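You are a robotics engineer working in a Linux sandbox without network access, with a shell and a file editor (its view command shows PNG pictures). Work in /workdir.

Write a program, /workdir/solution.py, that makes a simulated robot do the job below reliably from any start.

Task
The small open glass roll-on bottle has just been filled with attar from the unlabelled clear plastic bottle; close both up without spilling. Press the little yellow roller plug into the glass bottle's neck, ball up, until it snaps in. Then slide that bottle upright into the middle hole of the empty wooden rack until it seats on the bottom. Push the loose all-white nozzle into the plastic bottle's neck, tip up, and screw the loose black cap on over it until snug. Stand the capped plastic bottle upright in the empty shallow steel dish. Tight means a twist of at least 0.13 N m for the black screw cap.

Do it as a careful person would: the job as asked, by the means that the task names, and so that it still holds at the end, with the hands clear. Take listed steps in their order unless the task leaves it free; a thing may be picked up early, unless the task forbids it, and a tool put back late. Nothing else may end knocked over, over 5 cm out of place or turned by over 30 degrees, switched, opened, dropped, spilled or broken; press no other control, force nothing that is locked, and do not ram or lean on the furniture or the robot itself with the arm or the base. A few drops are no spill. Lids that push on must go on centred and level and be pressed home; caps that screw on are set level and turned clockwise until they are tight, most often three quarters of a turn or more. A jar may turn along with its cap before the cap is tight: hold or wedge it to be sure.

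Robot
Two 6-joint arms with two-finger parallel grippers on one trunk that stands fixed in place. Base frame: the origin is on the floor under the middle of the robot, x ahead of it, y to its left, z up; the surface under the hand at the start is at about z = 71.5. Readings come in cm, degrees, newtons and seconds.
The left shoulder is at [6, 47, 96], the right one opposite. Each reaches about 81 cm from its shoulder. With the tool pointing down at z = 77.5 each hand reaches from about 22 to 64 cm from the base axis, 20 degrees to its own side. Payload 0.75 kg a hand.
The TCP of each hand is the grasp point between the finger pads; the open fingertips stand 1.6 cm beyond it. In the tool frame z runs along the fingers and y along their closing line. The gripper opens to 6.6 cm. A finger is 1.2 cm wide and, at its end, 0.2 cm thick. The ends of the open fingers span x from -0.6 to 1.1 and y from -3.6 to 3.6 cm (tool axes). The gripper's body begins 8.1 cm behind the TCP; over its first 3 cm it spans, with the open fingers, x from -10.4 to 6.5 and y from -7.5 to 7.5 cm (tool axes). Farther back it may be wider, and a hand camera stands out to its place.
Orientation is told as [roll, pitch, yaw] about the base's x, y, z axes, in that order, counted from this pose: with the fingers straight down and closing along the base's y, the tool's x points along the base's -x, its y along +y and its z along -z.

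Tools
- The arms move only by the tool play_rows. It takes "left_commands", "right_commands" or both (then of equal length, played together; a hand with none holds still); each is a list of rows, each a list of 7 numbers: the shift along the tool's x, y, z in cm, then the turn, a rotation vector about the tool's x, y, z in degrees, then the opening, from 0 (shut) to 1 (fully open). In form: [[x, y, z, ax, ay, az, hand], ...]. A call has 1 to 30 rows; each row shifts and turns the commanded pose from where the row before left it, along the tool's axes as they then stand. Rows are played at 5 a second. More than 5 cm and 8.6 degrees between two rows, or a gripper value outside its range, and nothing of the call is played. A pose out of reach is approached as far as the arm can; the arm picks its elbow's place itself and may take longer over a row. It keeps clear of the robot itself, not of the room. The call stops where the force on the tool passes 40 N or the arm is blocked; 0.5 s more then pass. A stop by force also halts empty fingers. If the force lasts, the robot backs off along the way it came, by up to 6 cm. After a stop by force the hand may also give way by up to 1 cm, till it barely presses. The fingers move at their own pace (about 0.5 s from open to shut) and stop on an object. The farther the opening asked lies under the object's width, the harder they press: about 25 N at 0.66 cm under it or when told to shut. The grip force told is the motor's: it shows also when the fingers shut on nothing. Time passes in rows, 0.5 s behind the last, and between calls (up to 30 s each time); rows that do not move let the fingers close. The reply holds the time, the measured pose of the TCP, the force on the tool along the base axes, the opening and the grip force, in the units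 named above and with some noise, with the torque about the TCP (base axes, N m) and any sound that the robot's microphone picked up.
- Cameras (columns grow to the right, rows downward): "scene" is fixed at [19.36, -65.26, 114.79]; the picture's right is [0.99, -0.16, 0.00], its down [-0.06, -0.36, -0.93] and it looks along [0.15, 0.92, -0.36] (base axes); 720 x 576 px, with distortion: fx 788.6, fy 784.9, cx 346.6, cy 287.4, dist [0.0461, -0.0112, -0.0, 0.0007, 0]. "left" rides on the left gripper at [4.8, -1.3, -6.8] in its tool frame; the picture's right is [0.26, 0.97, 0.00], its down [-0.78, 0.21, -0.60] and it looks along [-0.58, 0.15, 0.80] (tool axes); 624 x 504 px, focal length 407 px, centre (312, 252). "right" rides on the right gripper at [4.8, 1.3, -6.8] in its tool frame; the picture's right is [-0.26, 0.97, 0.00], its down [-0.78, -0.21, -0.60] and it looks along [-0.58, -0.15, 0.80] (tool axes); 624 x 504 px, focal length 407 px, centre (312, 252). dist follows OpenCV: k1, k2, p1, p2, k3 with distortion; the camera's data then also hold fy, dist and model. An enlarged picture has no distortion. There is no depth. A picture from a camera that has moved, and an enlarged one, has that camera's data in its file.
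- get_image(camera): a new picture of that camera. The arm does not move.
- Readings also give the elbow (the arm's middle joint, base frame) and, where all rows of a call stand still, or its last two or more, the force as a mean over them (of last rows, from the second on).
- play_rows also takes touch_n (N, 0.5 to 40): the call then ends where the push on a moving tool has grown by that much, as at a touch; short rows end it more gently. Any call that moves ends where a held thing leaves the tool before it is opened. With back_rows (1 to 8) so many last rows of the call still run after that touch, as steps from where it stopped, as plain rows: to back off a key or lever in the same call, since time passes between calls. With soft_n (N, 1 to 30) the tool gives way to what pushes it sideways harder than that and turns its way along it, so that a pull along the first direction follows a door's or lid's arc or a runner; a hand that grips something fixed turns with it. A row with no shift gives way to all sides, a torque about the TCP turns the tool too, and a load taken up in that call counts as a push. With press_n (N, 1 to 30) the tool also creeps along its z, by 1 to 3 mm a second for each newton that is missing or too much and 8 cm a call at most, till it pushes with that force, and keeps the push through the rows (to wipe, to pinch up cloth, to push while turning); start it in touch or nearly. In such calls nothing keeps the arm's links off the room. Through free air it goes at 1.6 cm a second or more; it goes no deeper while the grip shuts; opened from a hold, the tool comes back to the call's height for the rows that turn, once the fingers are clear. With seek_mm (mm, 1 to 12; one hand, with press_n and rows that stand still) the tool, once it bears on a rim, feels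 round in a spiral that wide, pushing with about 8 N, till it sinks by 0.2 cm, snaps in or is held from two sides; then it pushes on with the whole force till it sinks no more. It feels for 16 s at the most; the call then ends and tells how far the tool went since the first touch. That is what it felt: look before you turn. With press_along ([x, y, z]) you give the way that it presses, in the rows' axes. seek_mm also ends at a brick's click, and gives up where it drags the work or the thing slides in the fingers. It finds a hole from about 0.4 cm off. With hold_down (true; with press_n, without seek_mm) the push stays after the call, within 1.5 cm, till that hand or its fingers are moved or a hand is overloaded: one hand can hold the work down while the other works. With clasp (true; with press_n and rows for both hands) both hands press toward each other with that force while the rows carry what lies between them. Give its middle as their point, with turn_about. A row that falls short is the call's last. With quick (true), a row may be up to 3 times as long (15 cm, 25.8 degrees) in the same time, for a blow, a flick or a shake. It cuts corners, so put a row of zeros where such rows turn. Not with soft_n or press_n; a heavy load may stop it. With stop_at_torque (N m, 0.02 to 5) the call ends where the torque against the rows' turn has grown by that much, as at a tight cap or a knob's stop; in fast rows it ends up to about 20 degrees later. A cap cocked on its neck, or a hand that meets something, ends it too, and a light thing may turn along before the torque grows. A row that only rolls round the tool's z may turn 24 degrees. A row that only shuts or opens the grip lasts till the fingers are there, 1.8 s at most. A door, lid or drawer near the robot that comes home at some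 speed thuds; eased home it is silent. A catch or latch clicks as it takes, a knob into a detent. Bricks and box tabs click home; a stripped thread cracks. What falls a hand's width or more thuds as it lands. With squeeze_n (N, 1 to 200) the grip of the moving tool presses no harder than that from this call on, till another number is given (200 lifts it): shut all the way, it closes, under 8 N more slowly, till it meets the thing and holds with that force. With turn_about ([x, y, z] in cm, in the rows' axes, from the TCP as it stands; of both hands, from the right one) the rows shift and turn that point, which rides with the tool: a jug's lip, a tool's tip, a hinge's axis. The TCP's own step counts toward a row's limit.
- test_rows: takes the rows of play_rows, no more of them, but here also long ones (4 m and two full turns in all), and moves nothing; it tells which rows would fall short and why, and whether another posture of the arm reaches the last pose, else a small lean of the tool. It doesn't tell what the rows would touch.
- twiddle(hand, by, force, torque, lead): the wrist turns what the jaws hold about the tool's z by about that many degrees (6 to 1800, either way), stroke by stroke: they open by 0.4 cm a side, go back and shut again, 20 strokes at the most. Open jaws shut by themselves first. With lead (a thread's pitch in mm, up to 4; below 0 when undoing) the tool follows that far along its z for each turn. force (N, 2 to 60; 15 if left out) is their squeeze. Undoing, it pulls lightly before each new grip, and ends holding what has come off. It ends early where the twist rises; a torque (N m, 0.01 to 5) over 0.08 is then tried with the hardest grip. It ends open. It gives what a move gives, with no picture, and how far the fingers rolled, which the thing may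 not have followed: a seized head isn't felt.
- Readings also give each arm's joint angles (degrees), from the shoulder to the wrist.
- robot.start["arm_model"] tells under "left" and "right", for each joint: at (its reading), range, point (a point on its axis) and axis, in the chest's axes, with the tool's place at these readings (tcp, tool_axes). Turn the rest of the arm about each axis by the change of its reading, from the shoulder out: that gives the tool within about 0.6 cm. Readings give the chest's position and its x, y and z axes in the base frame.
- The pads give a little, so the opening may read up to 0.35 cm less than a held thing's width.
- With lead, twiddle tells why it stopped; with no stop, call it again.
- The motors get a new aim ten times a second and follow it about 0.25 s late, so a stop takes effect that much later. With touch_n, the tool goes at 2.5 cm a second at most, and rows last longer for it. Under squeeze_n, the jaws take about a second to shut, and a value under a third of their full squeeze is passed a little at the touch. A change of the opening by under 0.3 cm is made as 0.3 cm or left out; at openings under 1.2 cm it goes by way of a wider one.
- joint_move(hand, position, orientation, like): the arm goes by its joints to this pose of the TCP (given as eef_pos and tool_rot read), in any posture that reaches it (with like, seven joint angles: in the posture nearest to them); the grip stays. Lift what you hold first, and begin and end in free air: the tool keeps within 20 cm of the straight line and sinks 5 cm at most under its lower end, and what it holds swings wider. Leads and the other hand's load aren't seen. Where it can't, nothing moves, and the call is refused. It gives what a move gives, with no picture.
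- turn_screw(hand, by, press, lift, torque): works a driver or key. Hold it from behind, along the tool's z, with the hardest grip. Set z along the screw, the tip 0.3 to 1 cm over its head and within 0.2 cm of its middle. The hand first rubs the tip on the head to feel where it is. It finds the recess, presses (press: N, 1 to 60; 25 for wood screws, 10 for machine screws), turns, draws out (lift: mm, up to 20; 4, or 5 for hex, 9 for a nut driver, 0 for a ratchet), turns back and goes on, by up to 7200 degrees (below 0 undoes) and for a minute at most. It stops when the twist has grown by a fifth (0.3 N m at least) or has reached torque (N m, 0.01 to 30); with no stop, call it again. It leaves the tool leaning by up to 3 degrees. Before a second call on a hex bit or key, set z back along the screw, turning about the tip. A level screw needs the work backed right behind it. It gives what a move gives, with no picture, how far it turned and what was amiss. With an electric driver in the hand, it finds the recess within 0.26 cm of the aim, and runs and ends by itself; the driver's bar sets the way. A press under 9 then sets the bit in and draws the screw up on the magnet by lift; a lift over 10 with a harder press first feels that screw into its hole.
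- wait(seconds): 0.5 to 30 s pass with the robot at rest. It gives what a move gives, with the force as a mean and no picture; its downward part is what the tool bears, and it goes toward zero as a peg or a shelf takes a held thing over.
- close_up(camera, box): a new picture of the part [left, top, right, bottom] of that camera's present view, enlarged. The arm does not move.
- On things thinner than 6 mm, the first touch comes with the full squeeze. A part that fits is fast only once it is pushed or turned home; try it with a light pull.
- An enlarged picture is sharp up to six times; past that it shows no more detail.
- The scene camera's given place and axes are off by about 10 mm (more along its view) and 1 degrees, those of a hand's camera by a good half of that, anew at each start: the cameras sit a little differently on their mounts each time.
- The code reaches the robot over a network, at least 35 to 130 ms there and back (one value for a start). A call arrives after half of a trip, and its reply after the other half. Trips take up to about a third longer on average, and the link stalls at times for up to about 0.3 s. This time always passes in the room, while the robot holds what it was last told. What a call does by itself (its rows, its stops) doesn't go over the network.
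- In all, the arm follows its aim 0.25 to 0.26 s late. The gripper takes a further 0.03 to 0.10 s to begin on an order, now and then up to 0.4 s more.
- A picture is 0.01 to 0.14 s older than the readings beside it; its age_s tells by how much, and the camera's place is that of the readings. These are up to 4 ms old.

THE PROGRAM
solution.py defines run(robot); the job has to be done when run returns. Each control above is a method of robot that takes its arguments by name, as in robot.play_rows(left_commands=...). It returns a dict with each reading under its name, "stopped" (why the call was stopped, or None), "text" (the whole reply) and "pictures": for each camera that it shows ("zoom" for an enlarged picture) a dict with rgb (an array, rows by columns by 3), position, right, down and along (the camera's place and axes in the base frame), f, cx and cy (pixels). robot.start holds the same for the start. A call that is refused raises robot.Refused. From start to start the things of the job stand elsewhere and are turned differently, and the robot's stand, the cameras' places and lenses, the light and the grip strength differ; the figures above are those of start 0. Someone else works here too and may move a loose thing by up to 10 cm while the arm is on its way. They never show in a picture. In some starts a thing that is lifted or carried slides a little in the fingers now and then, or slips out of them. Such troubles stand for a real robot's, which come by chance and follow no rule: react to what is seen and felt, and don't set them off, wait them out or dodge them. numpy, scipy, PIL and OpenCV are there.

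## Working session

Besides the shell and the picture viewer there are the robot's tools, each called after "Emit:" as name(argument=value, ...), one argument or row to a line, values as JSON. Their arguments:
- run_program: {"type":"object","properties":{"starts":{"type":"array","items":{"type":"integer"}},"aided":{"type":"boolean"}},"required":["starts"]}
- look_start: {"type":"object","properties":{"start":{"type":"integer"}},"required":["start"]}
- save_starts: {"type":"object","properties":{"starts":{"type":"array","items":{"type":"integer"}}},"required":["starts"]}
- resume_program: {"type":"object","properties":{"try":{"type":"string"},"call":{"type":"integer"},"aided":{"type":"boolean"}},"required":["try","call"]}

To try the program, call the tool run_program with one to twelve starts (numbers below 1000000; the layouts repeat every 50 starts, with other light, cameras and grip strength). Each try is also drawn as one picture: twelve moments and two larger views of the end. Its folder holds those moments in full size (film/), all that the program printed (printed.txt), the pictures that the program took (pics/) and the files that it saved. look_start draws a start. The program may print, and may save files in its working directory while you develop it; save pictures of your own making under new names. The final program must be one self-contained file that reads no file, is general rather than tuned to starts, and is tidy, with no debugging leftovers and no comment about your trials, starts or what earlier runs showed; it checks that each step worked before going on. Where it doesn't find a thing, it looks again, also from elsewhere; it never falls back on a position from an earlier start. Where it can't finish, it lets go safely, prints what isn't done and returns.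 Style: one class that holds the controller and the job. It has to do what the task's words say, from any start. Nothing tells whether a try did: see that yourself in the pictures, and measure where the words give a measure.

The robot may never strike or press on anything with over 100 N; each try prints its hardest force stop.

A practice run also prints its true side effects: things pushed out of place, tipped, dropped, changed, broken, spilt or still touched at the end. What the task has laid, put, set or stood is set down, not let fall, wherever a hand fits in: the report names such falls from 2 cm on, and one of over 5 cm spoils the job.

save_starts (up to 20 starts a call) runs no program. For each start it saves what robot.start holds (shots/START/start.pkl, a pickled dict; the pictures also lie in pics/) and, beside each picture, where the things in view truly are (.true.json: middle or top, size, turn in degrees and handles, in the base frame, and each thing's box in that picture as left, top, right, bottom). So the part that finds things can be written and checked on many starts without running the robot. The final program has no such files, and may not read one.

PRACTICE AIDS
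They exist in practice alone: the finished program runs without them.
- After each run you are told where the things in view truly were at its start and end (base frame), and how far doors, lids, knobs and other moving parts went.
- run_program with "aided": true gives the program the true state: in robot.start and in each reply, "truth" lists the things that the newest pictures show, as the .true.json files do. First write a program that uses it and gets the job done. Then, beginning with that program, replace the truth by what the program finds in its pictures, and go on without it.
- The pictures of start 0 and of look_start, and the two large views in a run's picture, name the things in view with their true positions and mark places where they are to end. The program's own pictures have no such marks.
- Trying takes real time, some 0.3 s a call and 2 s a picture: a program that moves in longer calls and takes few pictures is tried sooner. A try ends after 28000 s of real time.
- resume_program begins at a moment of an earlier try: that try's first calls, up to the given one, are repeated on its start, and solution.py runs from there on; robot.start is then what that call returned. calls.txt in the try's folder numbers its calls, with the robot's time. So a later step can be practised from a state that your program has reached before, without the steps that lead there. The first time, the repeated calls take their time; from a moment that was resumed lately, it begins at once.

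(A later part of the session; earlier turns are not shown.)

```bash
cd /workdir && wc -l src/*.py && cat src/p1_geometry.py src/p2_vision.py
```

```text
  1405 src/job.py
   196 src/p1_geometry.py
   405 src/p2_vision.py
   187 src/p3_control.py
   137 src/p4_looking.py
   350 src/p5_handling.py
   130 src/p6_job.py
  2810 total
"""Closes a roll-on bottle and a plastic bottle and puts both away. Lengths in cm, angles in radians."""
import itertools
from types import SimpleNamespace

import cv2
import numpy as np
from scipy.spatial.transform import Rotation

DEG = np.pi / 180
UP = np.array([0.0, 0.0, 1.0])
TABLE = 71.5
CRUISE = 13.0  # height over the table at which the hand and its load pass over everything
LOW = 1.2  # and at which a load is carried where the way is free

# ---------------------------------------------------------------- the arms

JOINTS = [0, 1, 3, 4, 5, 6]  # the joints of the readings that move
DOWN = np.diag([-1.0, 1.0, -1.0])  # the tool's axes at zero roll, pitch and yaw
TIP = np.array([0.31, 0.0, 1.68])  # between the fingertips, in the tool frame
PADS = np.array([0.31, 0.0, 0.9])  # between the pads
WRIST = np.array([0.0, 0.0, -20.0])
REACH, STRETCH = 55.5, 58.0  # from shoulder to wrist: for fine work, and at the most
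FULL_OPENING = 6.6
LAG = np.array([0.0, -1.3, -0.35, 0.0, 0.0, 0.0]) * DEG  # command minus reading, midway in the friction
SLACK = np.array([0.1, 1.1, 0.3, 0.2, 0.2, 0.22]) * DEG  # how far a command must lead to beat the friction
JERK = np.array([0.06, 0.13, 0.2, 0.1, 0.12, 0.12]) * DEG  # scatter of a joint's small step
STIFFNESS = np.array([150.0, 160.0, 290.0, 45.0, 48.0, 80.0])  # N m / rad
# Likely size of an arm's errors: joint zeros, sag per N m, base shift and turn, camera shift and turn, fingers.
ERRORS = np.r_[[2 * DEG] * 6, np.array([0.01, 0.1, 0.1, 0.5, 0.5, 0.5]) * DEG, [0.5] * 3, [0.5 * DEG] * 3,
               [0.5] * 3, [0.5 * DEG] * 3, [0.08] * 3]


def rotation(vector):
    return cv2.Rodrigues(np.asarray(vector, float))[0]


def rotation_vector(matrix):
    return Rotation.from_matrix(matrix).as_rotvec()


def orthonormal(columns):
    left, _, right = np.linalg.svd(np.array(columns, float).T)
    return left @ right


def wrap(angle):
    return (angle + np.pi) % (2 * np.pi) - np.pi


def heading(vector):
    return np.arctan2(vector[..., 1], vector[..., 0])


def over(place, height):
    """The point at this height over a place on the table."""
    return np.array([place[0], place[1], TABLE + height])


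def apart(one, other):
    return np.hypot(one[0] - other[0], one[1] - other[1])


def attitude(yaw, lean=0.0):
    """Tool axes for fingers that point down and lean forward, in the direction of the yaw."""
    return rotation(UP * yaw) @ rotation([0, -lean, 0]) @ DOWN


def side_grip(foot):
    """For the left hand round the plastic bottle: the place of its pads, its way back, and its axes."""
    return over(foot, 5.7), attitude(-95 * DEG)[:, 0], attitude(-95 * DEG, 78 * DEG)


def yaw_of(axes):
    return np.arctan2(-axes[0, 1], axes[1, 1])


def lean_of(axes):
    return np.arctan2(-axes[2, 0], -axes[2, 2])


def bearing(arm, point):
    return heading(np.asarray(point)[:2] - arm.shoulder[:2])


def make_arm(start, name):
    model, picture = start["arm_model"][name], start["pictures"][name]
    chest = np.array(start["chest position"])
    points, spindles = np.array(model["point"])[JOINTS] + chest, np.array(model["axis"])[JOINTS]
    tcp, axes = np.array(model["tcp"]) + chest, orthonormal(model["tool_axes"])
    zero = np.array(model["at"])[JOINTS] * DEG
    return SimpleNamespace(
        name=name, side=np.sign(points[1, 1]), shoulder=points[1], points=points, tcp=tcp, axes=axes, zero=zero,
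        spindles=spindles / np.linalg.norm(spindles, axis=1)[:, None], limits=np.array(model["range"])[JOINTS] * DEG,
        eye=axes.T @ (picture["position"] - tcp), sight=axes.T @ camera_axes(picture),
        lens=np.array([picture["f"], picture["cx"], picture["cy"]]), size=np.array(picture["rgb"].shape[1::-1]),
        errors=np.zeros(len(ERRORS)), joints=zero.copy(), command=zero.copy(), lag=LAG.copy(),
        opening=FULL_OPENING, load=None, hold=None, origin=None)


def spindle(arm):
    """The point between the fingertips that is nearest to the wrist's axis."""
    return np.array([np.clip(-arm.errors[24], -0.02, 0.3), 0.0, TIP[2]])


def camera_axes(picture):
    return orthonormal([picture["right"], picture["down"], picture["along"]])


def chain(arm, joints):
    """The TCP and the tool's axes as the motors tell them, with a point on each joint and its axis."""
    turn, shift, points, spindles = np.eye(3), np.zeros(3), np.empty((6, 3)), np.empty((6, 3))
    for i, angle in enumerate(joints - arm.zero):
        points[i], spindles[i] = turn @ arm.points[i] + shift, turn @ arm.spindles[i]
        turn = turn @ rotation(arm.spindles[i] * angle)
        shift = points[i] - turn @ arm.points[i]
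    return turn @ arm.tcp + shift, turn @ arm.axes, points, spindles


def jacobian(arm, joints, tip):
    tcp, axes, points, spindles = chain(arm, joints)
    return np.vstack([np.cross(spindles, tcp + axes @ tip - points).T, spindles.T])


def weight_torques(arm, joints):
    """Roughly what the arm's own weight asks of each joint, in N m."""
    tcp, axes, points, spindles = chain(arm, joints)
    masses = ((1, (points[1] + points[2]) / 2, 8.0), (3, (points[2] + points[4]) / 2, 8.0),
              (4, points[4] + axes[:, 2] * 7, 8.0), (5, tcp + axes @ [-6, 0, -10], 2.0))
    return sum(weight / 100 * (np.cross(centre - points, -UP) * spindles).sum(1) * (np.arange(6) <= joint)
               for joint, centre, weight in masses)


def flange(arm, joints, errors, torques=None):
    """Where the tool frame truly is, given the arm's errors."""
    torques = weight_torques(arm, joints) if torques is None else torques
    tcp, axes = chain(arm, joints + errors[:6] + errors[6:12] * torques)[:2]
    turn = rotation(errors[15:18])
    return turn @ (tcp - arm.shoulder) + arm.shoulder + errors[12:15], turn @ axes


def tool_pose(arm, joints, tip):
    """True place of a point that rides with the fingers, and the tool's true axes."""
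    tcp, axes = flange(arm, joints, arm.errors)
    return tcp + axes @ (tip + arm.errors[24:27]), axes


def camera_pose(arm, joints, errors, torques=None):
    tcp, axes = flange(arm, joints, errors, torques)
    return tcp + axes @ (arm.eye + errors[18:21]), axes @ rotation(errors[21:24]) @ arm.sight


def solve(arm, point, axes, joints, tip=None):
    """Joint readings that bring the tip truly to a pose (without a tip: that read as this TCP), and the miss."""
    scale = np.array([1, 1, 1, 20, 20, 20])
    for _ in range(40):
        now, turn = chain(arm, joints)[:2] if tip is None else tool_pose(arm, joints, tip)
        miss = np.r_[point - now, rotation_vector(axes @ turn.T)] * scale
        if np.abs(miss).max() < 1e-3:
            break
        slopes = jacobian(arm, joints, np.zeros(3) if tip is None else tip) * scale[:, None]
        step = np.linalg.solve(slopes.T @ slopes + 0.01 * np.eye(6), slopes.T @ miss)
        joints = joints + step * min(1.0, 0.3 / np.abs(step).max())
    return joints, np.linalg.norm(miss)


def posture(arm, point, axes, tip):
    """Joint readings for a pose, with the elbow up as at the start and the wrist bent as the fingers point."""
    joints, was, now = arm.zero.copy(), bearing(arm, arm.tcp), bearing(arm, point)
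    joints[0] += (now - was) * np.sign(arm.spindles[0, 2])
    joints[5] += (wrap(yaw_of(axes) - now) - wrap(yaw_of(arm.axes) - was)) * np.sign(arm.spindles[5, 2])
    joints[4] *= 1 if axes[2, 2] < -0.5 else -0.7
    return solve(arm, point, axes, joints, tip)[0]


def at_ease(arm, joints, margin):
    """Whether the joints are this far from their ends, and the wrist twice as far from straight."""
    return np.abs(joints[:, None] - arm.limits).min() > margin and abs(joints[4]) > 2 * margin and all(
        (arm.limits[:, 0] < joints) & (joints < arm.limits[:, 1]))


def line(arm, joints, point, axes, tip, pace, margin=4 * DEG):
    """Joint readings that take the tip straight to a pose, so many cm a step; None if the arm can't."""
    start, start_axes = tool_pose(arm, joints, tip)
    yaws = [bearing(arm, p) + wrap(yaw_of(a) - bearing(arm, p)) for p, a in ((start, start_axes), (point, axes))]
    first, last = (rotation(-UP * yaw) @ a for yaw, a in zip(yaws, (start_axes, axes)))
    lean = rotation_vector(last @ first.T)
    swing = np.hypot(np.linalg.norm(lean), yaws[1] - yaws[0])
    count, path = int(max(np.linalg.norm(point - start) / pace, swing / (7 * DEG))) + 1, [joints]
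    for share in np.arange(1, count + 1) / count:
        turn = rotation(UP * np.interp(share, [0, 1], yaws)) @ rotation(lean * share) @ first
        joints, miss = solve(arm, start + (point - start) * share, turn, joints, tip)
        if miss > 0.5 or not at_ease(arm, joints, margin) and at_ease(arm, path[0], margin):
            return None
        path.append(joints)



# ---------------------------------------------------------------- the things

# profile: (radius, height) from foot to top.
# blob, to search by: (channel, height, inner radius, outer radius, full contrast between the two).
# rings, to measure by: (radius, height, first and last degree from the side that faces the camera, channel).
# The channels are those in which the inside is the brighter.
# looks, to tell how a part lies: cylinders of (radius, bottom, top, colour).
# grip: the fingertips' height; width: what the jaws then read; seat: the foot's height when home on its bottle;
# rim: the height at which the next part meets it.
SHAPES = {
    "rack": dict(
        profile=[(3.2, 0), (3.2, 3.1)], spread=3.6 * np.arange(-2, 3), floor=0.8, hole=2.2),
    "dish": dict(
        profile=[(4.0, 0), (5.0, 1.7)], blob=("blue", 0.7, 3.4, 6.2, 1.0), floor=0.4,
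        rings=[(4.95, 1.7, 0, 360, "pale")]),
    "plug": dict(
        profile=[(0.48, 0), (0.62, 0.8), (0.53, 1.2), (0.2, 1.6)], blob=("yellow", 1.0, 0.3, 1.6, 0.5),
        rings=[(0.62, 0.77, -96, 96, "yellow"), (0.43, 1.35, 130, 230, "green")],
        looks=[(0.48, 0, 0.72, "white"), (0.62, 0.72, 0.82, "yellow"), (0.52, 0.82, 1.3, "yellow"),
               (0.33, 1.3, 1.55, "white")],
        grip=1.07, width=0.86, seat=5.83, rim=1.6),
    "nozzle": dict(
        profile=[(0.92, 0), (1.0, 1.27), (0.25, 2.15)], blob=("blue", 1.1, 0.6, 2.2, 0.9),
        rings=[(0.99, 1.27, 80, 280, "blue"), (0.92, 0.02, -50, 50, "pale")],
        looks=[(0.92, 0, 1.07, "white"), (1.0, 1.07, 1.27, "white"), (0.28, 1.27, 2.15, "white")],
        grip=1.55, width=0.52, seat=8.07, rim=1.27),
    "cap": dict(
        profile=[(1.29, 0), (1.29, 2.6)], blob=("black", 1.3, 0.6, 3.1, 0.6),
        rings=[(1.27, 2.57, 60, 300, "black"), (1.28, 0.02, -60, 60, "-blue")],
        looks=[(1.1, 0, 0, "hollow"), (1.29, 0, 2.6, "black")],
        grip=1.1, width=2.44, seat=7.95, rim=2.6),
    "plastic bottle": dict(
        profile=[(2.3, 0), (2.3, 7.0), (1.3, 9.15)], blob=("blue", 7.95, 1.08, 3.6, 0.5),
        rings=[(1.185, 7.95, -70, 70, "white"), (0.985, 7.9, 120, 240, "-white")],
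        grip=8.1, width=2.1, rim=9.15),
    "glass bottle": dict(
        profile=[(0.9, 0), (0.9, 5.2), (0.67, 6.6)], blob=("pale", 5.8, 0.4, 1.7, 0.2),
        rings=[(0.665, 6.57, 100, 260, "blue"), (0.505, 6.6, 0, 360, "-blue")],
        grip=4.0, width=1.7, rim=6.6),
}
CIRCLE = np.array([[np.cos(angle), np.sin(angle), 0] for angle in np.arange(16) * np.pi / 8])
# The corners of a finger in the tool frame, with y counted from its pad: four at the tip, four at the root.
FINGER = np.array([[0.8, 0.17, 1.69], [0.81, 0, 1.69], [-0.18, 0, 1.675], [-0.18, 0.17, 1.675],
                   [1.62, 1.965, -2.4], [1.62, 0.4, -2.4], [-1.66, 0.4, -2.4], [-1.66, 1.965, -2.4]])


def make_thing(name):
    return SimpleNamespace(**{"name": name, "foot": None, "axis": UP, "yaw": 0.0, "spread": [0.0], "looks": [],
                              **SHAPES[name]})


def height_of(thing):
    return thing.profile[-1][1]


def top_of(thing):
    """The height of a thing's top over the table."""
    return thing.foot[2] - TABLE + height_of(thing)


def opening_for(thing):
    return thing.width + 2.0


def mark_of(thing):
    """The point on a thing's axis that its rings lie round."""
    return UP * np.mean([ring[1] for ring in thing.rings])


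def crown(bottle, part):
    """From now on a bottle is known by the part that sits on it."""
    bottle.profile = bottle.profile + [(radius, height + part.seat) for radius, height in part.profile]
    bottle.rings = [(radius, height + part.seat, *rest) for radius, height, *rest in part.rings]
    bottle.blob = (part.blob[0], part.blob[1] + part.seat, *part.blob[2:])
    bottle.rim = part.seat + part.rim
    if part.width > bottle.width:
        bottle.grip, bottle.width = part.seat + part.grip, part.width


def upright(thing):
    return thing.axis[2] > 0.9


def lying(part, axis):
    """The rims of a part's cylinders when it rests with its axis so, and its middle, from the table under that."""
    across = rotation(UP * heading(axis)) @ rotation([0, np.arccos(np.clip(axis[2], -1, 1)), 0])
    rims = np.array([np.vstack([radius * CIRCLE + UP * (height - height_of(part) / 2) for height in ends])
                     for radius, *ends, _ in part.looks]) @ across.T
    middle = -UP * rims[..., 2].min()
    return rims + middle, middle


def lay(part, foot, axis):
    """Note how a part rests on the table. One that has fallen over is gripped round its middle."""
    part.foot, part.axis = foot, axis
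    part.grip, part.width = SHAPES[part.name]["grip"], SHAPES[part.name]["width"]
    if not upright(part):
        part.grip, part.width = max(lying(part, axis)[1][2] - 0.25, 0.45), 2 * max(part.profile)[0] - 0.2


def pillars(thing):
    """A thing as upright cylinders: x, y and z of the top, and the radius."""
    return np.array([np.r_[thing.foot + rotation(UP * thing.yaw) @ [along, 0, height], radius]
                     for along in thing.spread for radius, height in thing.profile])


def holes(rack):
    return np.array([rack.foot + rotation(UP * rack.yaw) @ [along, 0, height_of(rack)] for along in rack.spread])


# ---------------------------------------------------------------- pictures

CELL = 0.2
PLAN = np.stack(np.meshgrid(np.arange(14, 72, CELL), np.arange(-44, 44, CELL)), -1)  # the table that is searched


def make_view(arm, picture, opening):
    few = picture["rgb"][::6, ::6].reshape(-1, 3).astype(np.float32)
    wood = few[(few[:, 0] > 1.25 * few[:, 2]) & (few[:, 0] > 1.15 * few[:, 1]) & (few[:, 2] > 0.35 * few[:, 0] + 8)]
    return refresh(SimpleNamespace(
        arm=arm, joints=arm.joints.copy(), torques=weight_torques(arm, arm.joints), opening=opening, sightings=[],
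        rgb=picture["rgb"], wood=np.median(wood if len(wood) > 200 else few, axis=0), focal=picture["f"],
        centre=np.array([picture["cx"], picture["cy"]]) - 0.5))


def refresh(view):
    """Place a view by what is now known of its arm's errors, and mask the fingers."""
    view.eye, view.axes = camera_pose(view.arm, view.joints, view.arm.errors, view.torques)
    view.clear = np.ones(view.rgb.shape[:2], np.float32)
    for side in (-1, 1):
        corners = finger_corners(view, side, view.arm.errors)
        corners[4:] += 0.7 * (corners[4:] - corners[:4])
        hide(view.clear, pixels(view, corners), 0.008 * view.focal)
    return view


def finger_corners(view, side, errors):
    tcp, axes = flange(view.arm, view.joints, errors, view.torques)
    return tcp + ((FINGER + [0, view.opening / 2, 0]) * [1, side, 1] + errors[24:27]) @ axes.T


def hide(mask, corners, margin):
    hull = cv2.convexHull(np.clip(corners, -3e4, 3e4).astype(np.int32))
    cv2.fillPoly(mask, [hull], 0)
    cv2.polylines(mask, [hull], True, 0, max(1, int(2 * margin)))


def cover(view, things):
    """A copy of a view's mask that leaves out these things too."""
    mask = view.clear.copy()
    for thing in things:
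        hide(mask, pixels(view, np.vstack([pillar[:3] + pillar[3] * CIRCLE for pillar in pillars(thing)])), 3)
    return mask


def pixels(view, points):
    rays = (points - view.eye) @ view.axes
    return view.centre + view.focal * rays[..., :2] / np.maximum(rays[..., 2:], 0.5)


def trace_back(view, pixel, z):
    ray = view.axes @ np.r_[(pixel - view.centre) / view.focal, 1]
    return view.eye + ray * (z - view.eye[2]) / ray[2]


def sample(image, places):
    return cv2.remap(image, places.astype(np.float32), None, cv2.INTER_LINEAR)


def channel(view, name, blur, window=np.s_[:, :]):
    """One feature of a picture's colours, with the table's colour as the unit. A leading minus turns it round."""
    if name.startswith("-"):
        return -channel(view, name[1:], blur, window)
    rgb = cv2.GaussianBlur(view.rgb[window].astype(np.float32), (0, 0), blur)
    red, green, blue = np.moveaxis(rgb / view.wood, -1, 0)
    return {"blue": lambda: blue, "green": lambda: green, "black": lambda: blue - 2 * red,
            "yellow": lambda: 2 * green - red - blue, "pale": lambda: 3 * (blue - red) / (red + blue + 0.2),
            "white": lambda: np.maximum(rgb.min(2) - 150, 0) / 50}[name]()


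# ---------------------------------------------------------------- outlines
# An outline is a list of strokes: (points along a line, channel), brighter on the left as the camera sees it.


def ring_outline(view, rings, foot):
    strokes = []
    for radius, height, first, last, name in rings:
        angles = heading(view.eye - foot) + np.arange(first, last + 1, 6) * DEG
        strokes.append((foot + np.c_[radius * np.cos(angles), radius * np.sin(angles), height + 0 * angles], name))
    return strokes


def hole_outline(rack, middle, yaw):
    corners = rack.hole / 2 * np.array([[1, 1, 0], [-1, 1, 0], [-1, -1, 0], [1, -1, 0]]) @ rotation(UP * yaw).T
    return [(middle + np.linspace(one, other, 13)[1:-1], "-green")
            for one, other in zip(corners, np.roll(corners, -1, axis=0))]


def finger_outline(view, side):
    corners = finger_corners(view, side, view.arm.errors)
    corners[4:] = corners[:4] + 0.4 * (corners[4:] - corners[:4])
    edge = corners[[4, 0, 1, 2, 6][::side]]
    return [(np.linspace(one, other, 4 + int(10 * np.linalg.norm(other - one))), "-green")
            for one, other in zip(edge, edge[1:])]


def match(view, outline, reach):
    """Shift an outline by up to so many cm till it lies on the picture's edges.
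    Returns the shift in pixels, how well it fits (0 to 1) and the share of it that is in sight."""
    scale = view.focal / np.linalg.norm(outline[0][0][0] - view.eye)
    lines = [pixels(view, points) for points, _ in outline]
    spots = np.vstack([(line[1:] + line[:-1]) / 2 for line in lines])
    lefts = np.vstack([np.diff(line, axis=0)[:, ::-1] * [1, -1] for line in lines])
    lefts /= np.linalg.norm(lefts, axis=1)[:, None] + 1e-9
    names = np.concatenate([[name] * (len(points) - 1) for points, name in outline])
    shift, reach, coarse = np.zeros(2), reach * scale, np.clip(0.03 * scale, 1.0, 3.5)
    corner = np.maximum(spots.min(0) - reach - 20, 0).astype(int)
    end = np.minimum(spots.max(0) + reach + 20, view.arm.size).astype(int)
    if np.any(end - corner < 20):
        return shift, 0.0, 0.0
    window, best = np.s_[corner[1]:end[1], corner[0]:end[0]], 0.0
    for blur, step in ((coarse, max(coarse, reach / 80)), (1.0, 0.3 * coarse), (1.0, 0.08 * coarse)):
        steps = step * np.arange(-int(reach / step), int(reach / step) + 1)
        shifts = shift + np.stack(np.meshgrid(steps, steps), -1).reshape(-1, 1, 2)
        seen, fits = sample(view.clear, spots + shift[None, None])[0] > 0.99, np.zeros(len(shifts))
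        for name in set(names[seen]):
            image, part = channel(view, name, blur, window), seen & (names == name)
            places, across = spots[part] + shifts - corner, lefts[part] * blur
            rise = sample(image, places + across) - sample(image, places - across)
            fits += (rise / (np.abs(rise) + 0.15)).sum(1) / seen.sum()
        shift, reach, best = shifts[fits.argmax(), 0] if seen.any() else shift, 1.3 * step, max(best, fits.max())
    return shift, best, seen.mean()


def fit_rings(view, thing, foot, reach):
    """Where a thing's foot lies at this height, how well it fits there and the share of it in sight."""
    mark = mark_of(thing)
    for span in (reach, 0.1):
        shift, fit, share = match(view, ring_outline(view, thing.rings, foot), span)
        foot = trace_back(view, pixels(view, foot + mark) + shift, foot[2] + mark[2]) - mark
    return foot, fit, share


# ---------------------------------------------------------------- searching


def plan_view(view, image, height):
    """A picture as if seen straight from above, true for what lies at this height."""
    return sample(image, pixels(view, np.dstack([PLAN, np.full(PLAN.shape[:2], TABLE + height)])))


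def ring_kernel(radius):
    size = int(radius / CELL + 0.5)
    kernel = np.zeros((2 * size + 1,) * 2, np.uint8)
    kernel[tuple(np.rint(size + radius / CELL * CIRCLE[:, :2].T).astype(int))] = 1
    return kernel


def blob_map(view, clear, name, height, inner, outer):
    """How much brighter than its surroundings each place is, and where that can be told."""
    near = np.linalg.norm(PLAN - view.eye[:2], axis=-1) < 1.5 * (view.eye[2] - TABLE)
    seen = (near & (plan_view(view, clear, height) > 0.99)).astype(np.float32)
    plan = plan_view(view, channel(view, name, 1.5), height)
    core = cv2.filter2D(plan, -1, ring_kernel(inner) / ring_kernel(inner).sum())
    soft = cv2.blur(plan * seen, (5, 5)) / (cv2.blur(seen, (5, 5)) + 1e-3)
    around = cv2.dilate(soft * seen - 9 * (1 - seen), ring_kernel(outer))
    seen = cv2.erode(seen, ring_kernel(0.8 * inner + 0.4))
    return seen * (core - around), seen


def peaks(scores, count, spacing):
    scores, found = scores.copy(), []
    for _ in range(count):
        best = np.unravel_index(scores.argmax(), scores.shape)
        found.append((PLAN[best], scores[best]))
        scores[np.linalg.norm(PLAN - PLAN[best], axis=-1) < spacing] = -9
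    return found


def find_holes(view, rack):
    """The rack's holes from right to left, as a row of evenly spaced dark blobs; None unless all of them show."""
    scores = blob_map(view, view.clear, "-green", height_of(rack), 0.4, 1.8)[0]
    spots = np.array(sorted((place for place, score in peaks(scores, 12, 2.0) if score > 0.45), key=lambda p: p[1]))
    for one, other in itertools.combinations(spots, 2):
        gaps = np.linalg.norm(np.linspace(one, other, len(rack.spread))[:, None] - spots, axis=-1)
        if abs(apart(one, other) / np.ptp(rack.spread) - 1) < 0.2 and gaps.min(1).max() < 0.8:
            return np.array([over(spot, height_of(rack)) for spot in spots[gaps.argmin(1)]])
    return None


def find_thing(views, thing, others):
    """Where a thing stands out in most views and shows its outline, the others aside; None if nowhere."""
    votes, count = [], 2
    for view in views:
        scores, seen = blob_map(view, cover(view, others), *thing.blob[:4])
        votes.append(np.clip(scores / thing.blob[4], 0, 1))
        count = count + seen
    best, most = None, 0.04
    for place, score in peaks(cv2.blur((np.sum(votes, axis=0) - np.max(votes, axis=0)) / count, (3, 3)), 3, 3.0):
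        found = [fit_rings(view, thing, over(place, 0), 0.8) for view in views]
        found = sorted(([*foot, fit] for foot, fit, share in found if share > 0.6), key=lambda row: -row[3])
        if len(found) > 1:
            *foot, fit = np.median(found[:len(found) // 2 + 1], axis=0)
            if score * fit > most:
                best, most = np.array(foot), score * fit
    return best


def colours(view):
    """For each colour of the small parts, a picture that is 1 where it shows and -1 where it doesn't."""
    white, yellow, black, hollow = (np.clip((channel(view, name, 0.7) - level) / span, -1, 1) for name, level, span in (
        ("pale", 0.25, 0.2), ("yellow", 0.3, 0.2), ("black", -0.5, 0.2), ("-green", -0.15, 0.05)))
    return dict(white=white, yellow=yellow, black=black, hollow=black + np.maximum(2 * hollow, -0.5))


def fit_pose(views, thing, others):
    """The place under a part's middle and the axis with which its looks explain the views best."""
    cell, size, reach = 0.07, 48, 22
    steps = cell * np.arange(-size - reach, size + reach + 1)
    grid, plans = thing.foot + np.stack(np.meshgrid(steps, steps, 0), -1)[:, :, 0], []
    for view in views:
        places = pixels(view, grid)
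        seen = sample(cover(view, others), places)
        if sample(view.clear, places).mean() > 0.8 and apart(view.eye, thing.foot) < view.eye[2] - TABLE:
            plans.append((view.eye - thing.foot, {name: sample(image, places) * seen
                                                  for name, image in colours(view).items()}))
    best = 0.0, thing.foot, UP
    for tilt in np.array([0, 80, 90, 100, 115, 130, 145, 180]) * DEG:
        for turn in np.arange(0, 360, 10 if np.sin(tilt) > 0.1 else 360) * DEG:
            axis, scores = rotation(UP * turn) @ [np.sin(tilt), 0, np.cos(tilt)], np.zeros((2 * reach + 1,) * 2)
            rims = lying(thing, axis)[0]
            for eye, plan in plans:
                shadows = eye[:2] + (rims[..., :2] - eye[:2]) * eye[2] / (eye[2] - rims[..., 2:])
                stencil = np.full((2 * size + 1,) * 2, -1, np.float32)
                for i in np.argsort(rims.mean(1) @ eye):
                    corners = cv2.convexHull(np.rint(16 * (shadows[i] / cell + size)).astype(np.int32))
                    cv2.fillConvexPoly(stencil, corners, int(i), shift=4)
                for name in {look[3] for look in thing.looks}:
                    mask = np.isin(stencil, [i for i, look in enumerate(thing.looks) if look[3] == name])
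                    scores += cv2.matchTemplate(plan[name], mask.astype(np.float32), cv2.TM_CCORR)
            if scores.max() > best[0]:
                best = scores.max(), grid[size:, size:][np.unravel_index(scores.argmax(), scores.shape)], axis
    return best[1:]


# ---------------------------------------------------------------- calibration


def sight(view, name, offset, point, outline, reach, least=0.9):
    """Note where in a view a point of a thing lies, if its outline is there."""
    shift, fit, share = match(view, outline, reach)
    if fit > 0.35 and share > least:
        view.sightings.append((name, np.array(offset, float), pixels(view, point) + shift))


def sight_holes(view, rack, middles, reach):
    for along, middle in zip(rack.spread, middles):
        outline = hole_outline(rack, middle, heading(middles[-1] - middles[0]))
        sight(view, rack.name, [along, 0, height_of(rack)], middle, outline, reach, 0.65)


def sight_fingers(views, reach):
    """The fingers stand still in an arm's views, so a blend of the views shows them on a plain ground."""
    blend = SimpleNamespace(**vars(views[0]))
    blend.rgb, blend.clear = np.percentile([view.rgb for view in views], 70, axis=0), np.ones_like(blend.clear)
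    for side in (-1, 1):
        tip = finger_corners(blend, side, blend.arm.errors)[1]
        sight(blend, "finger", [0, side, 0], tip, finger_outline(blend, side), reach)


def calibrate(arms, views, things):
    """Fit the arms' errors and the things' places to all sightings. Returns the miss that few exceed, in pixels."""
    count = len(arms) * len(ERRORS)
    first = np.concatenate([arm.errors / ERRORS for arm in arms] + [np.r_[t.foot[:2], t.yaw] for t in things])

    def misses(values):
        for arm, errors in zip(arms, values[:count].reshape(len(arms), -1)):
            arm.errors = errors * ERRORS
        for thing, place in zip(things, values[count:].reshape(-1, 3)):
            thing.foot, thing.yaw = over(place, 0), place[2]
        frames = {thing.name: (thing.foot, rotation(UP * thing.yaw)) for thing in things}
        found = [values[:count], 0.1 * (values - first)[count:]]
        for view in filter(lambda view: view.sightings, views):
            view.eye, view.axes = camera_pose(view.arm, view.joints, view.arm.errors, view.torques)
            points = [finger_corners(view, offset[1], view.arm.errors)[1] if name == "finger"
                      else frames[name][0] + frames[name][1] @ offset for name, offset, _ in view.sightings]
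            found.append((pixels(view, np.array(points)) - [pixel for _, _, pixel in view.sightings]).ravel() / 0.5)
        return np.concatenate(found)

    values = first
    for _ in range(12):
        now = misses(values)
        slopes = np.array([misses(values + nudge) - now for nudge in 1e-5 * np.eye(len(values))]).T / 1e-5
        weights = 1 / (1 + (now / max(2.0, 4 * np.median(np.abs(now[len(values):])))) ** 2)
        weights[:len(values)] = 1
        step = np.linalg.solve(slopes.T * weights @ slopes, -slopes.T * weights @ now)
        values = values + step
        if np.abs(step).max() < 0.02:
            break
    left = misses(values)[len(values):]
    for view in views:
        refresh(view)
    return 0.5 * np.percentile(np.abs(left), 90)
```

```bash
cd /workdir && cat src/p3_control.py src/p4_looking.py
```

```text
# ---------------------------------------------------------------- the controller

# Views of a survey: the place looked at (from the rack), yaw and lean in degrees, the camera's height.
OUTLOOKS = {
    "right": [((-7, -12), 90, 0, 26), ((-10, -18), 0, 0, 28), ((-10, -20), -45, 0, 24), ((-7, -8), 50, 20, 26),
              ((-12, -12), 150, 0, 26), ((-18, -28), 40, -10, 30), ((-20, -12), 80, 0, 30), ((-20, -24), 120, 10, 26)],
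    "left": [((-5, -3), -45, -5, 34), ((-4, 2), -90, 0, 24), ((-7, 0), 0, 0, 28), ((-8, 2), 50, 0, 24),
             ((-6, 0), -45, 20, 26), ((-10, 0), -150, 0, 26), ((-20, -14), -70, 0, 32), ((-20, 0), -20, -10, 30),
             ((-20, -4), -120, 10, 26)],
}
# The hand as balls (x, y, z, radius) in the tool frame: a finger with y counted from its pad, and the rest,
# which takes in the camera's line of sight.
FINGER_BALLS = np.array([[0.3, 0.1, 1.2, 0.6], [0.15, 0.5, 0, 1.0], [0, 1.1, -1.5, 1.4], [0, 1.2, -3.0, 1.8],
                         [0, 1.0, -4.8, 2.5]])
BODY_BALLS = np.array([[4.9, 1.3, -7.2, 2.4], [4.9, -1.3, -7.2, 2.4], [0, 5.5, -10.5, 2.5], [0, -5.5, -10.5, 2.5],
                       [0, 0, -10.5, 2.5], [-4.5, 0, -11, 2.8], [-8.3, 0, -11, 2.8], [2.6, 0, -2.5, 0.8],
                       [1.4, 0, 0, 0.5]])
SHELF = (17.8, 89.0)  # the arms keep off the robot's own shelf up to this x and z
BACK = (34.5, 6.5)  # and off what stands at the back: from this far behind the table's edge on, up to this height
LEANS = np.array([-40, 45]) * DEG  # how far the hand can lean back and forward with its fingertips on the table
TWIST = np.array([7, 14, 21, 14, 7, 0, -7, -14, -21, -14, -7, 0]) * DEG
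TIGHT = 0.35  # N m as the wrist reads it: the 0.13 that is asked, the joint's friction and a margin


class Trouble(Exception):
    """A step that can't be finished."""


class AttarJob:
    """Controller of both arms, and the job done with them."""

    def __init__(self, robot):
        self.robot, self.reply = robot, robot.start
        self.left, self.right = make_arm(robot.start, "left"), make_arm(robot.start, "right")
        self.arms = (self.right, self.left)
        self.things = [make_thing(name) for name in SHAPES]
        self.rack, self.dish, self.plug, self.nozzle, self.cap, self.plastic, self.glass = self.things
        self.loose = list(self.things)  # what is still to be looked for on the table
        self.edge = None  # the x of the table's front edge, at the most
        self.snaps = 0  # how many the microphone has heard

    # ------------------------------------------------------------ moving

    def read(self, reply):
        self.reply, self.snaps = reply, self.snaps + ("snap" in reply["text"])
        for arm in self.arms:
            axes = Rotation.from_euler("xyz", reply[arm.name + "_tool_rot"], degrees=True).as_matrix() @ DOWN
            guess = np.array(reply[arm.name + "_joint angles"])[JOINTS] * DEG
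            arm.joints = solve(arm, np.array(reply[arm.name + "_eef_pos"]), axes, guess)[0]
            if arm.load is not None:
                arm.load.foot = self.pose(arm, arm.hold)[0]

    def rest(self, seconds=0.5):
        self.read(self.robot.wait(seconds=seconds))

    def other(self, arm):
        return self.left if arm is self.right else self.right

    def width(self, arm):
        return self.reply[arm.name + "_grip_width"]

    def twist(self, arm):
        """The torque with which the wrist turns clockwise."""
        return -chain(arm, arm.joints)[1][:, 2] @ self.reply[arm.name + "_moment"]

    def pose(self, arm, tip=TIP):
        return tool_pose(arm, arm.joints, tip)

    def play(self, arm, commands, **options):
        """Send joint commands as rows. Returns whether all of them were played."""
        rows, (point, axes) = [], chain(arm, arm.command)[:2]
        for command in commands:
            goal, goal_axes = chain(arm, command)[:2]
            turn = rotation_vector(axes.T @ goal_axes)
            count = int(max(np.linalg.norm(goal - point) / 4.5, np.linalg.norm(turn) / (8.3 * DEG))) + 1
            for _ in range(count):
                rows.append(np.r_[axes.T @ (goal - point) / count, turn / count / DEG, arm.opening / FULL_OPENING])
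                axes = axes @ rotation(turn / count)
            point = goal
        for first in range(0, len(rows), 30):
            part = np.array(rows[first:first + 30]).tolist()
            self.read(self.robot.play_rows(**{arm.name + "_commands": part}, **options))
            if self.reply["stopped"] or "out of reach" in self.reply["text"]:
                arm.command, arm.lag = arm.joints.copy(), LAG.copy()
                return False
        arm.command = commands[-1].copy()
        return True

    def anchor(self, arm, joints=None):
        """Command joints outright, in free air; by default the present ones, as rows only add up, and drift."""
        command = (arm.joints if joints is None else joints) + LAG
        point, axes = chain(arm, command)[:2]
        angles = Rotation.from_matrix(axes @ DOWN.T).as_euler("xyz", degrees=True)
        try:
            self.read(self.robot.joint_move(hand=arm.name, position=point.tolist(), orientation=angles.tolist(),
                                            like=np.insert(command / DEG, 2, 0).tolist()))
        except self.robot.Refused:
            return False
        arm.command, arm.lag = arm.joints.copy() if self.reply["stopped"] else command, LAG.copy()
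        return not self.reply["stopped"]

    def move(self, arm, point, axes=None, tip=TIP, pace=3.5):
        """Take the tip along a straight line, so many cm a row, leading each joint by its friction."""
        path = line(arm, arm.joints, point, self.pose(arm)[1] if axes is None else axes, tip, pace)
        if path is None:
            raise Trouble(f"the {arm.name} hand can't reach {np.round(point).tolist()}")
        leads = arm.lag + SLACK * np.clip(np.diff(path, axis=0) / 1e-3, -1, 1)
        commands = list(path[1:] + leads)
        if self.play(arm, commands + commands[-1:] * (len(commands) > 2)):
            arm.lag += 0.6 * (arm.command - arm.joints - leads[-1])
        elif self.reply["stopped"] or np.linalg.norm(self.pose(arm, tip)[0] - point) > 3:
            self.check_hold(arm)
            raise Trouble(f"the {arm.name} hand was stopped on its way")

    def nudge(self, arm, step):
        """Turn some joints a little, and keep the others stuck where they are."""
        moving = np.abs(step) > 1e-6
        still = np.clip(arm.command - arm.joints - arm.lag, -0.6 * SLACK, 0.6 * SLACK)
        lead = arm.lag + np.where(moving, np.sign(step) * SLACK, still)
        if self.play(arm, [arm.joints + step + lead]):
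            arm.lag += np.where(moving, 0.6 * (arm.command - arm.joints - lead), 0)

    def settle(self, arm, point, axes, tip=TIP, across=0.05, height=0.1, tries=14, relax=False):
        """Creep up to a pose with as few joints as possible. Relaxed, no joint is left at the edge of its friction,
        where it would creep on."""
        scale, relaxed = 1 / np.array([across, across, height] + [1.5 * DEG] * 3), False
        for left in range(tries, -1, -1):
            now, turn = self.pose(arm, tip)
            miss = np.r_[point - now, rotation_vector(axes @ turn.T)] * scale
            there = np.hypot(*miss[:2]) < 1 and abs(miss[2]) < 1 and np.linalg.norm(miss[3:]) < 1
            if there and (relaxed or not relax) or not (left or relax):
                return
            relaxed = there or not left
            if relaxed:
                self.play(arm, [arm.joints + arm.lag])
                continue
            slopes, choices = jacobian(arm, arm.joints, tip) * scale[:, None], []
            for chosen in itertools.product((0, 1), repeat=6):
                step = np.linalg.lstsq(slopes * chosen, miss, rcond=None)[0] * chosen
                cost = np.sum((slopes @ step - miss) ** 2) + 0.25 * np.sum((slopes * chosen * JERK) ** 2)
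                choices.append((cost if any(chosen) else np.inf, step))
            self.nudge(arm, min(choices, key=lambda choice: choice[0])[1])

    def grip(self, arm, opening, squeeze=200):
        arm.opening = opening
        self.play(arm, [arm.command], squeeze_n=squeeze)
        return self.width(arm)

    def aim(self, arm, place, tip, sink, force=0.0, turn=0.0):
        """The joint command that brings the tip to a place near by, with the wrist turned, and bears down there:
        toward a point so many cm lower, and with about this force more. The stiff base and elbow stay as they are."""
        joints = arm.joints + np.eye(6)[5] * turn * np.sign(arm.spindles[5, 2])
        slopes, free = jacobian(arm, joints, tip), [1, 3, 4]
        joints[free] += np.linalg.solve(slopes[:3, free], place - tool_pose(arm, joints, tip)[0])
        joints[1] -= sink / slopes[2, 1]
        lead = np.clip(slopes[2] / -10, -1, 1) * np.where(np.arange(6) == 1, 1, min(force / 6, 1))
        return joints + arm.lag + SLACK * lead - slopes[2] * force / 100 / STIFFNESS

    def roll(self, arm, angle, command=None, step=8 * DEG, **options):
        """Turn the wrist alone, counter-clockwise as seen from above."""
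        command = arm.command if command is None else command
        turns = np.linspace(0, angle, int(abs(angle) / step) + 2) * np.sign(arm.spindles[5, 2])
        return self.play(arm, [command + np.eye(6)[5] * turn for turn in turns], **options)

    def rise(self, arm, height, tip=TIP):
        """See to it that the tip is at least this high over the table."""
        for _ in range(3):
            start = self.pose(arm, tip)[0]
            if start[2] < TABLE + height - 0.4:
                self.move(arm, over(start, height), tip=tip, pace=1.5)

    def travel(self, arm, point, axes, tip=TIP, height=CRUISE):
        """Rise to cruising height, cross over and come down to a pose."""
        pace = 3.5 if arm.load is None else 1.5
        self.rise(arm, height, tip)
        self.move(arm, np.r_[point[:2], max(point[2], TABLE + height)], axes, tip, pace)
        if arm.load is None:
            self.anchor(arm)
        if point[2] < TABLE + height:
            self.move(arm, point, axes, tip, min(pace, 2))

    def park(self, arm):
        point = over([28, 42 * arm.side], 24)
        if apart(self.pose(arm)[0], point) > 3:
            self.travel(arm, point, attitude(0))

    # ------------------------------------------------------------ looking

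    def snapshot(self, arm, point=None, span=None):
        """A picture from the hand at rest; given a point, an enlarged one of so many cm round it."""
        self.rest()
        if point is None:
            picture = self.robot.get_image(camera=arm.name)["pictures"][arm.name]
        else:
            eye, axes = camera_pose(arm, arm.joints, arm.errors)
            ray = (point - eye) @ axes
            half = np.clip(span / 2 * arm.lens[0] / np.linalg.norm(ray) / arm.size[1], 1 / 12, 1 / 2) * arm.size
            middle = np.clip(arm.lens[1:] + arm.lens[0] * ray[:2] / ray[2], half, arm.size - half)
            box = np.rint(np.r_[middle - half, middle + half]).astype(int).tolist()
            picture = self.robot.close_up(camera=arm.name, box=box)["pictures"]["zoom"]
        axes = camera_axes(picture) @ arm.sight.T
        arm.joints = solve(arm, picture["position"] - axes @ arm.eye, axes, arm.joints)[0]
        return make_view(arm, picture, self.width(arm))

    def overlook(self, arm, place, yaw, lean, height):
        """A picture of a place on the table, with the camera at this height over it. Angles in degrees."""
        axes = attitude(yaw * DEG, lean * DEG)
        ray = axes @ arm.sight @ [0, -0.22, 1]
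        eye = over(place, 0) + ray * height / ray[2]
        wrist = eye + axes @ (WRIST - arm.eye) - arm.shoulder
        eye[:2] -= wrist[:2] * max(0.0, 1 - np.sqrt(STRETCH ** 2 - wrist[2] ** 2) / np.hypot(*wrist[:2]))
        self.travel(arm, eye + axes @ (TIP - arm.eye), axes)
        return self.snapshot(arm)

    def find_rack(self, arm):
        """Look from one side after another till the rack's holes show."""
        for place, yaw in (((46, 4), 45), ((46, 8), 90), ((50, 8), 0), ((42, 14), 70), ((42, -10), 20)):
            view = self.overlook(arm, place, yaw, 0, 33)
            middles = find_holes(view, self.rack)
            if middles is not None:
                self.rack.foot, self.rack.yaw = over(middles[2], 0), heading(middles[-1] - middles[0])
                self.edge = self.rack.foot[0] - 30 if self.edge is None else self.edge
                return view
        raise Trouble("the rack isn't to be seen")

    def survey(self):
        """Look over the table with both hands and find what is on it. Before anything is taken, calibrate too."""
        views, untouched = [], all(arm.origin is None for arm in self.arms)
        for arm, other in (self.arms, self.arms[::-1]):
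            self.park(other)
            self.grip(arm, FULL_OPENING)
            if not views and self.rack in self.loose:
                views.append(self.find_rack(arm))
            views += [self.overlook(arm, self.rack.foot[:2] + offset, *pose) for offset, *pose in OUTLOOKS[arm.name]]
        if untouched:
            self.learn_errors(views)
        elif self.rack in self.loose:
            self.place_rack(views)
        self.take_stock(views, [thing for thing in self.loose if thing is not self.rack])
        for thing in self.loose:
            if thing.foot is None:
                raise Trouble(f"the {thing.name} isn't to be seen")
        for part in self.loose:
            if part.looks and not untouched:
                self.tell_pose(views, part)

    def take_stock(self, views, things):
        """Find one thing after another, leaving out those found. A bottle may stand in the rack or the dish."""
        known = [self.rack]
        for thing in things:
            stands = [self.rack, self.dish] if thing in (self.glass, self.plastic) else []
            thing.foot = find_thing(views, thing, [other for other in known if other not in stands])
            known += [thing] * (thing.foot is not None)
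        return known

    def tell_pose(self, views, part):
        others = [thing for thing in self.things if thing is not part and apart(thing.foot, part.foot) > 4]
        lay(part, *fit_pose(views, part, others))

    def learn_errors(self, views):
        """Calibrate on the rack's holes and the fingers, then on the opaque things as well."""
        own_views = [[view for view in views if view.arm is arm] for arm in self.arms]
        for view in views:
            view.arm.errors = np.zeros(len(ERRORS))
            middles = find_holes(refresh(view), self.rack)
            if middles is not None:
                sight_holes(view, self.rack, middles, 0.5)
        for own in own_views:
            sight_fingers(own, 1.3)
        calibrate(self.arms, views, [self.rack])
        marks = self.take_stock(views, [self.dish, self.plug, self.nozzle, self.cap])
        for reach in (1.2, 0.4):
            for view in views:
                view.sightings.clear()
                sight_holes(view, self.rack, holes(self.rack), reach)
                for thing in marks[1:]:
                    outline = ring_outline(view, thing.rings, thing.foot)
                    sight(view, thing.name, mark_of(thing), thing.foot + mark_of(thing), outline, reach)
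            for own in own_views:
                sight_fingers(own, 0.3)
            miss = calibrate(self.arms, views, marks)
        if miss > 1.0 or min(sum(len(view.sightings) for view in own) for own in own_views) < 30:
            raise Trouble("the pictures don't agree on where the arms are")

    def spot(self, arm, thing, reach, levels=()):
        """Correct a thing's place by up to so many cm, and choose among levels at which it may stand, from an
        enlarged picture. Returns whether it shows there."""
        view = self.snapshot(arm, thing.foot + mark_of(thing), 2 * (thing.rings[0][0] + reach) + 1.5)
        view.clear = cover(view, [other for other in self.things if top_of(other) > top_of(thing) + 1
                                  and apart(view.eye, other.foot) < apart(view.eye, thing.foot) + 2.5])
        feet = [over(thing.foot, level) for level in levels] or [thing.foot]
        foot, fit, share = max((fit_rings(view, thing, foot, reach) for foot in feet), key=lambda found: found[1])
        if fit < 0.3 or share < 0.2:
            return False
        thing.foot = foot
        return True

    def measure(self, arm, thing, reach, levels=()):
        if not self.spot(arm, thing, reach, levels):
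            raise Trouble(f"the {thing.name} isn't where it was")

    def inspect(self, arm, thing):
        """Look from above whether a thing still stands where it stood."""
        self.park(self.other(arm))
        self.grip(arm, FULL_OPENING)
        view = self.overlook(arm, thing.foot, bearing(arm, thing.foot) / DEG, 0, 26)
        if thing is self.rack:
            self.place_rack([view], 0.2)
        else:
            self.measure(arm, thing, 1.2)

    def place_rack(self, views, tolerance=0.0):
        """Correct the rack's place by those of its holes that show in these views."""
        feet = []
        for view in views:
            sight_holes(view, self.rack, holes(self.rack), 0.7)
            feet += [trace_back(view, pixel, TABLE + offset[2]) - rotation(UP * self.rack.yaw) @ offset
                     for _, offset, pixel in view.sightings]
        if len(feet) < 2:
            raise Trouble("the rack isn't where it was")
        if apart(np.median(feet, axis=0), self.rack.foot) > tolerance:
            self.rack.foot = np.median(feet, axis=0)
```

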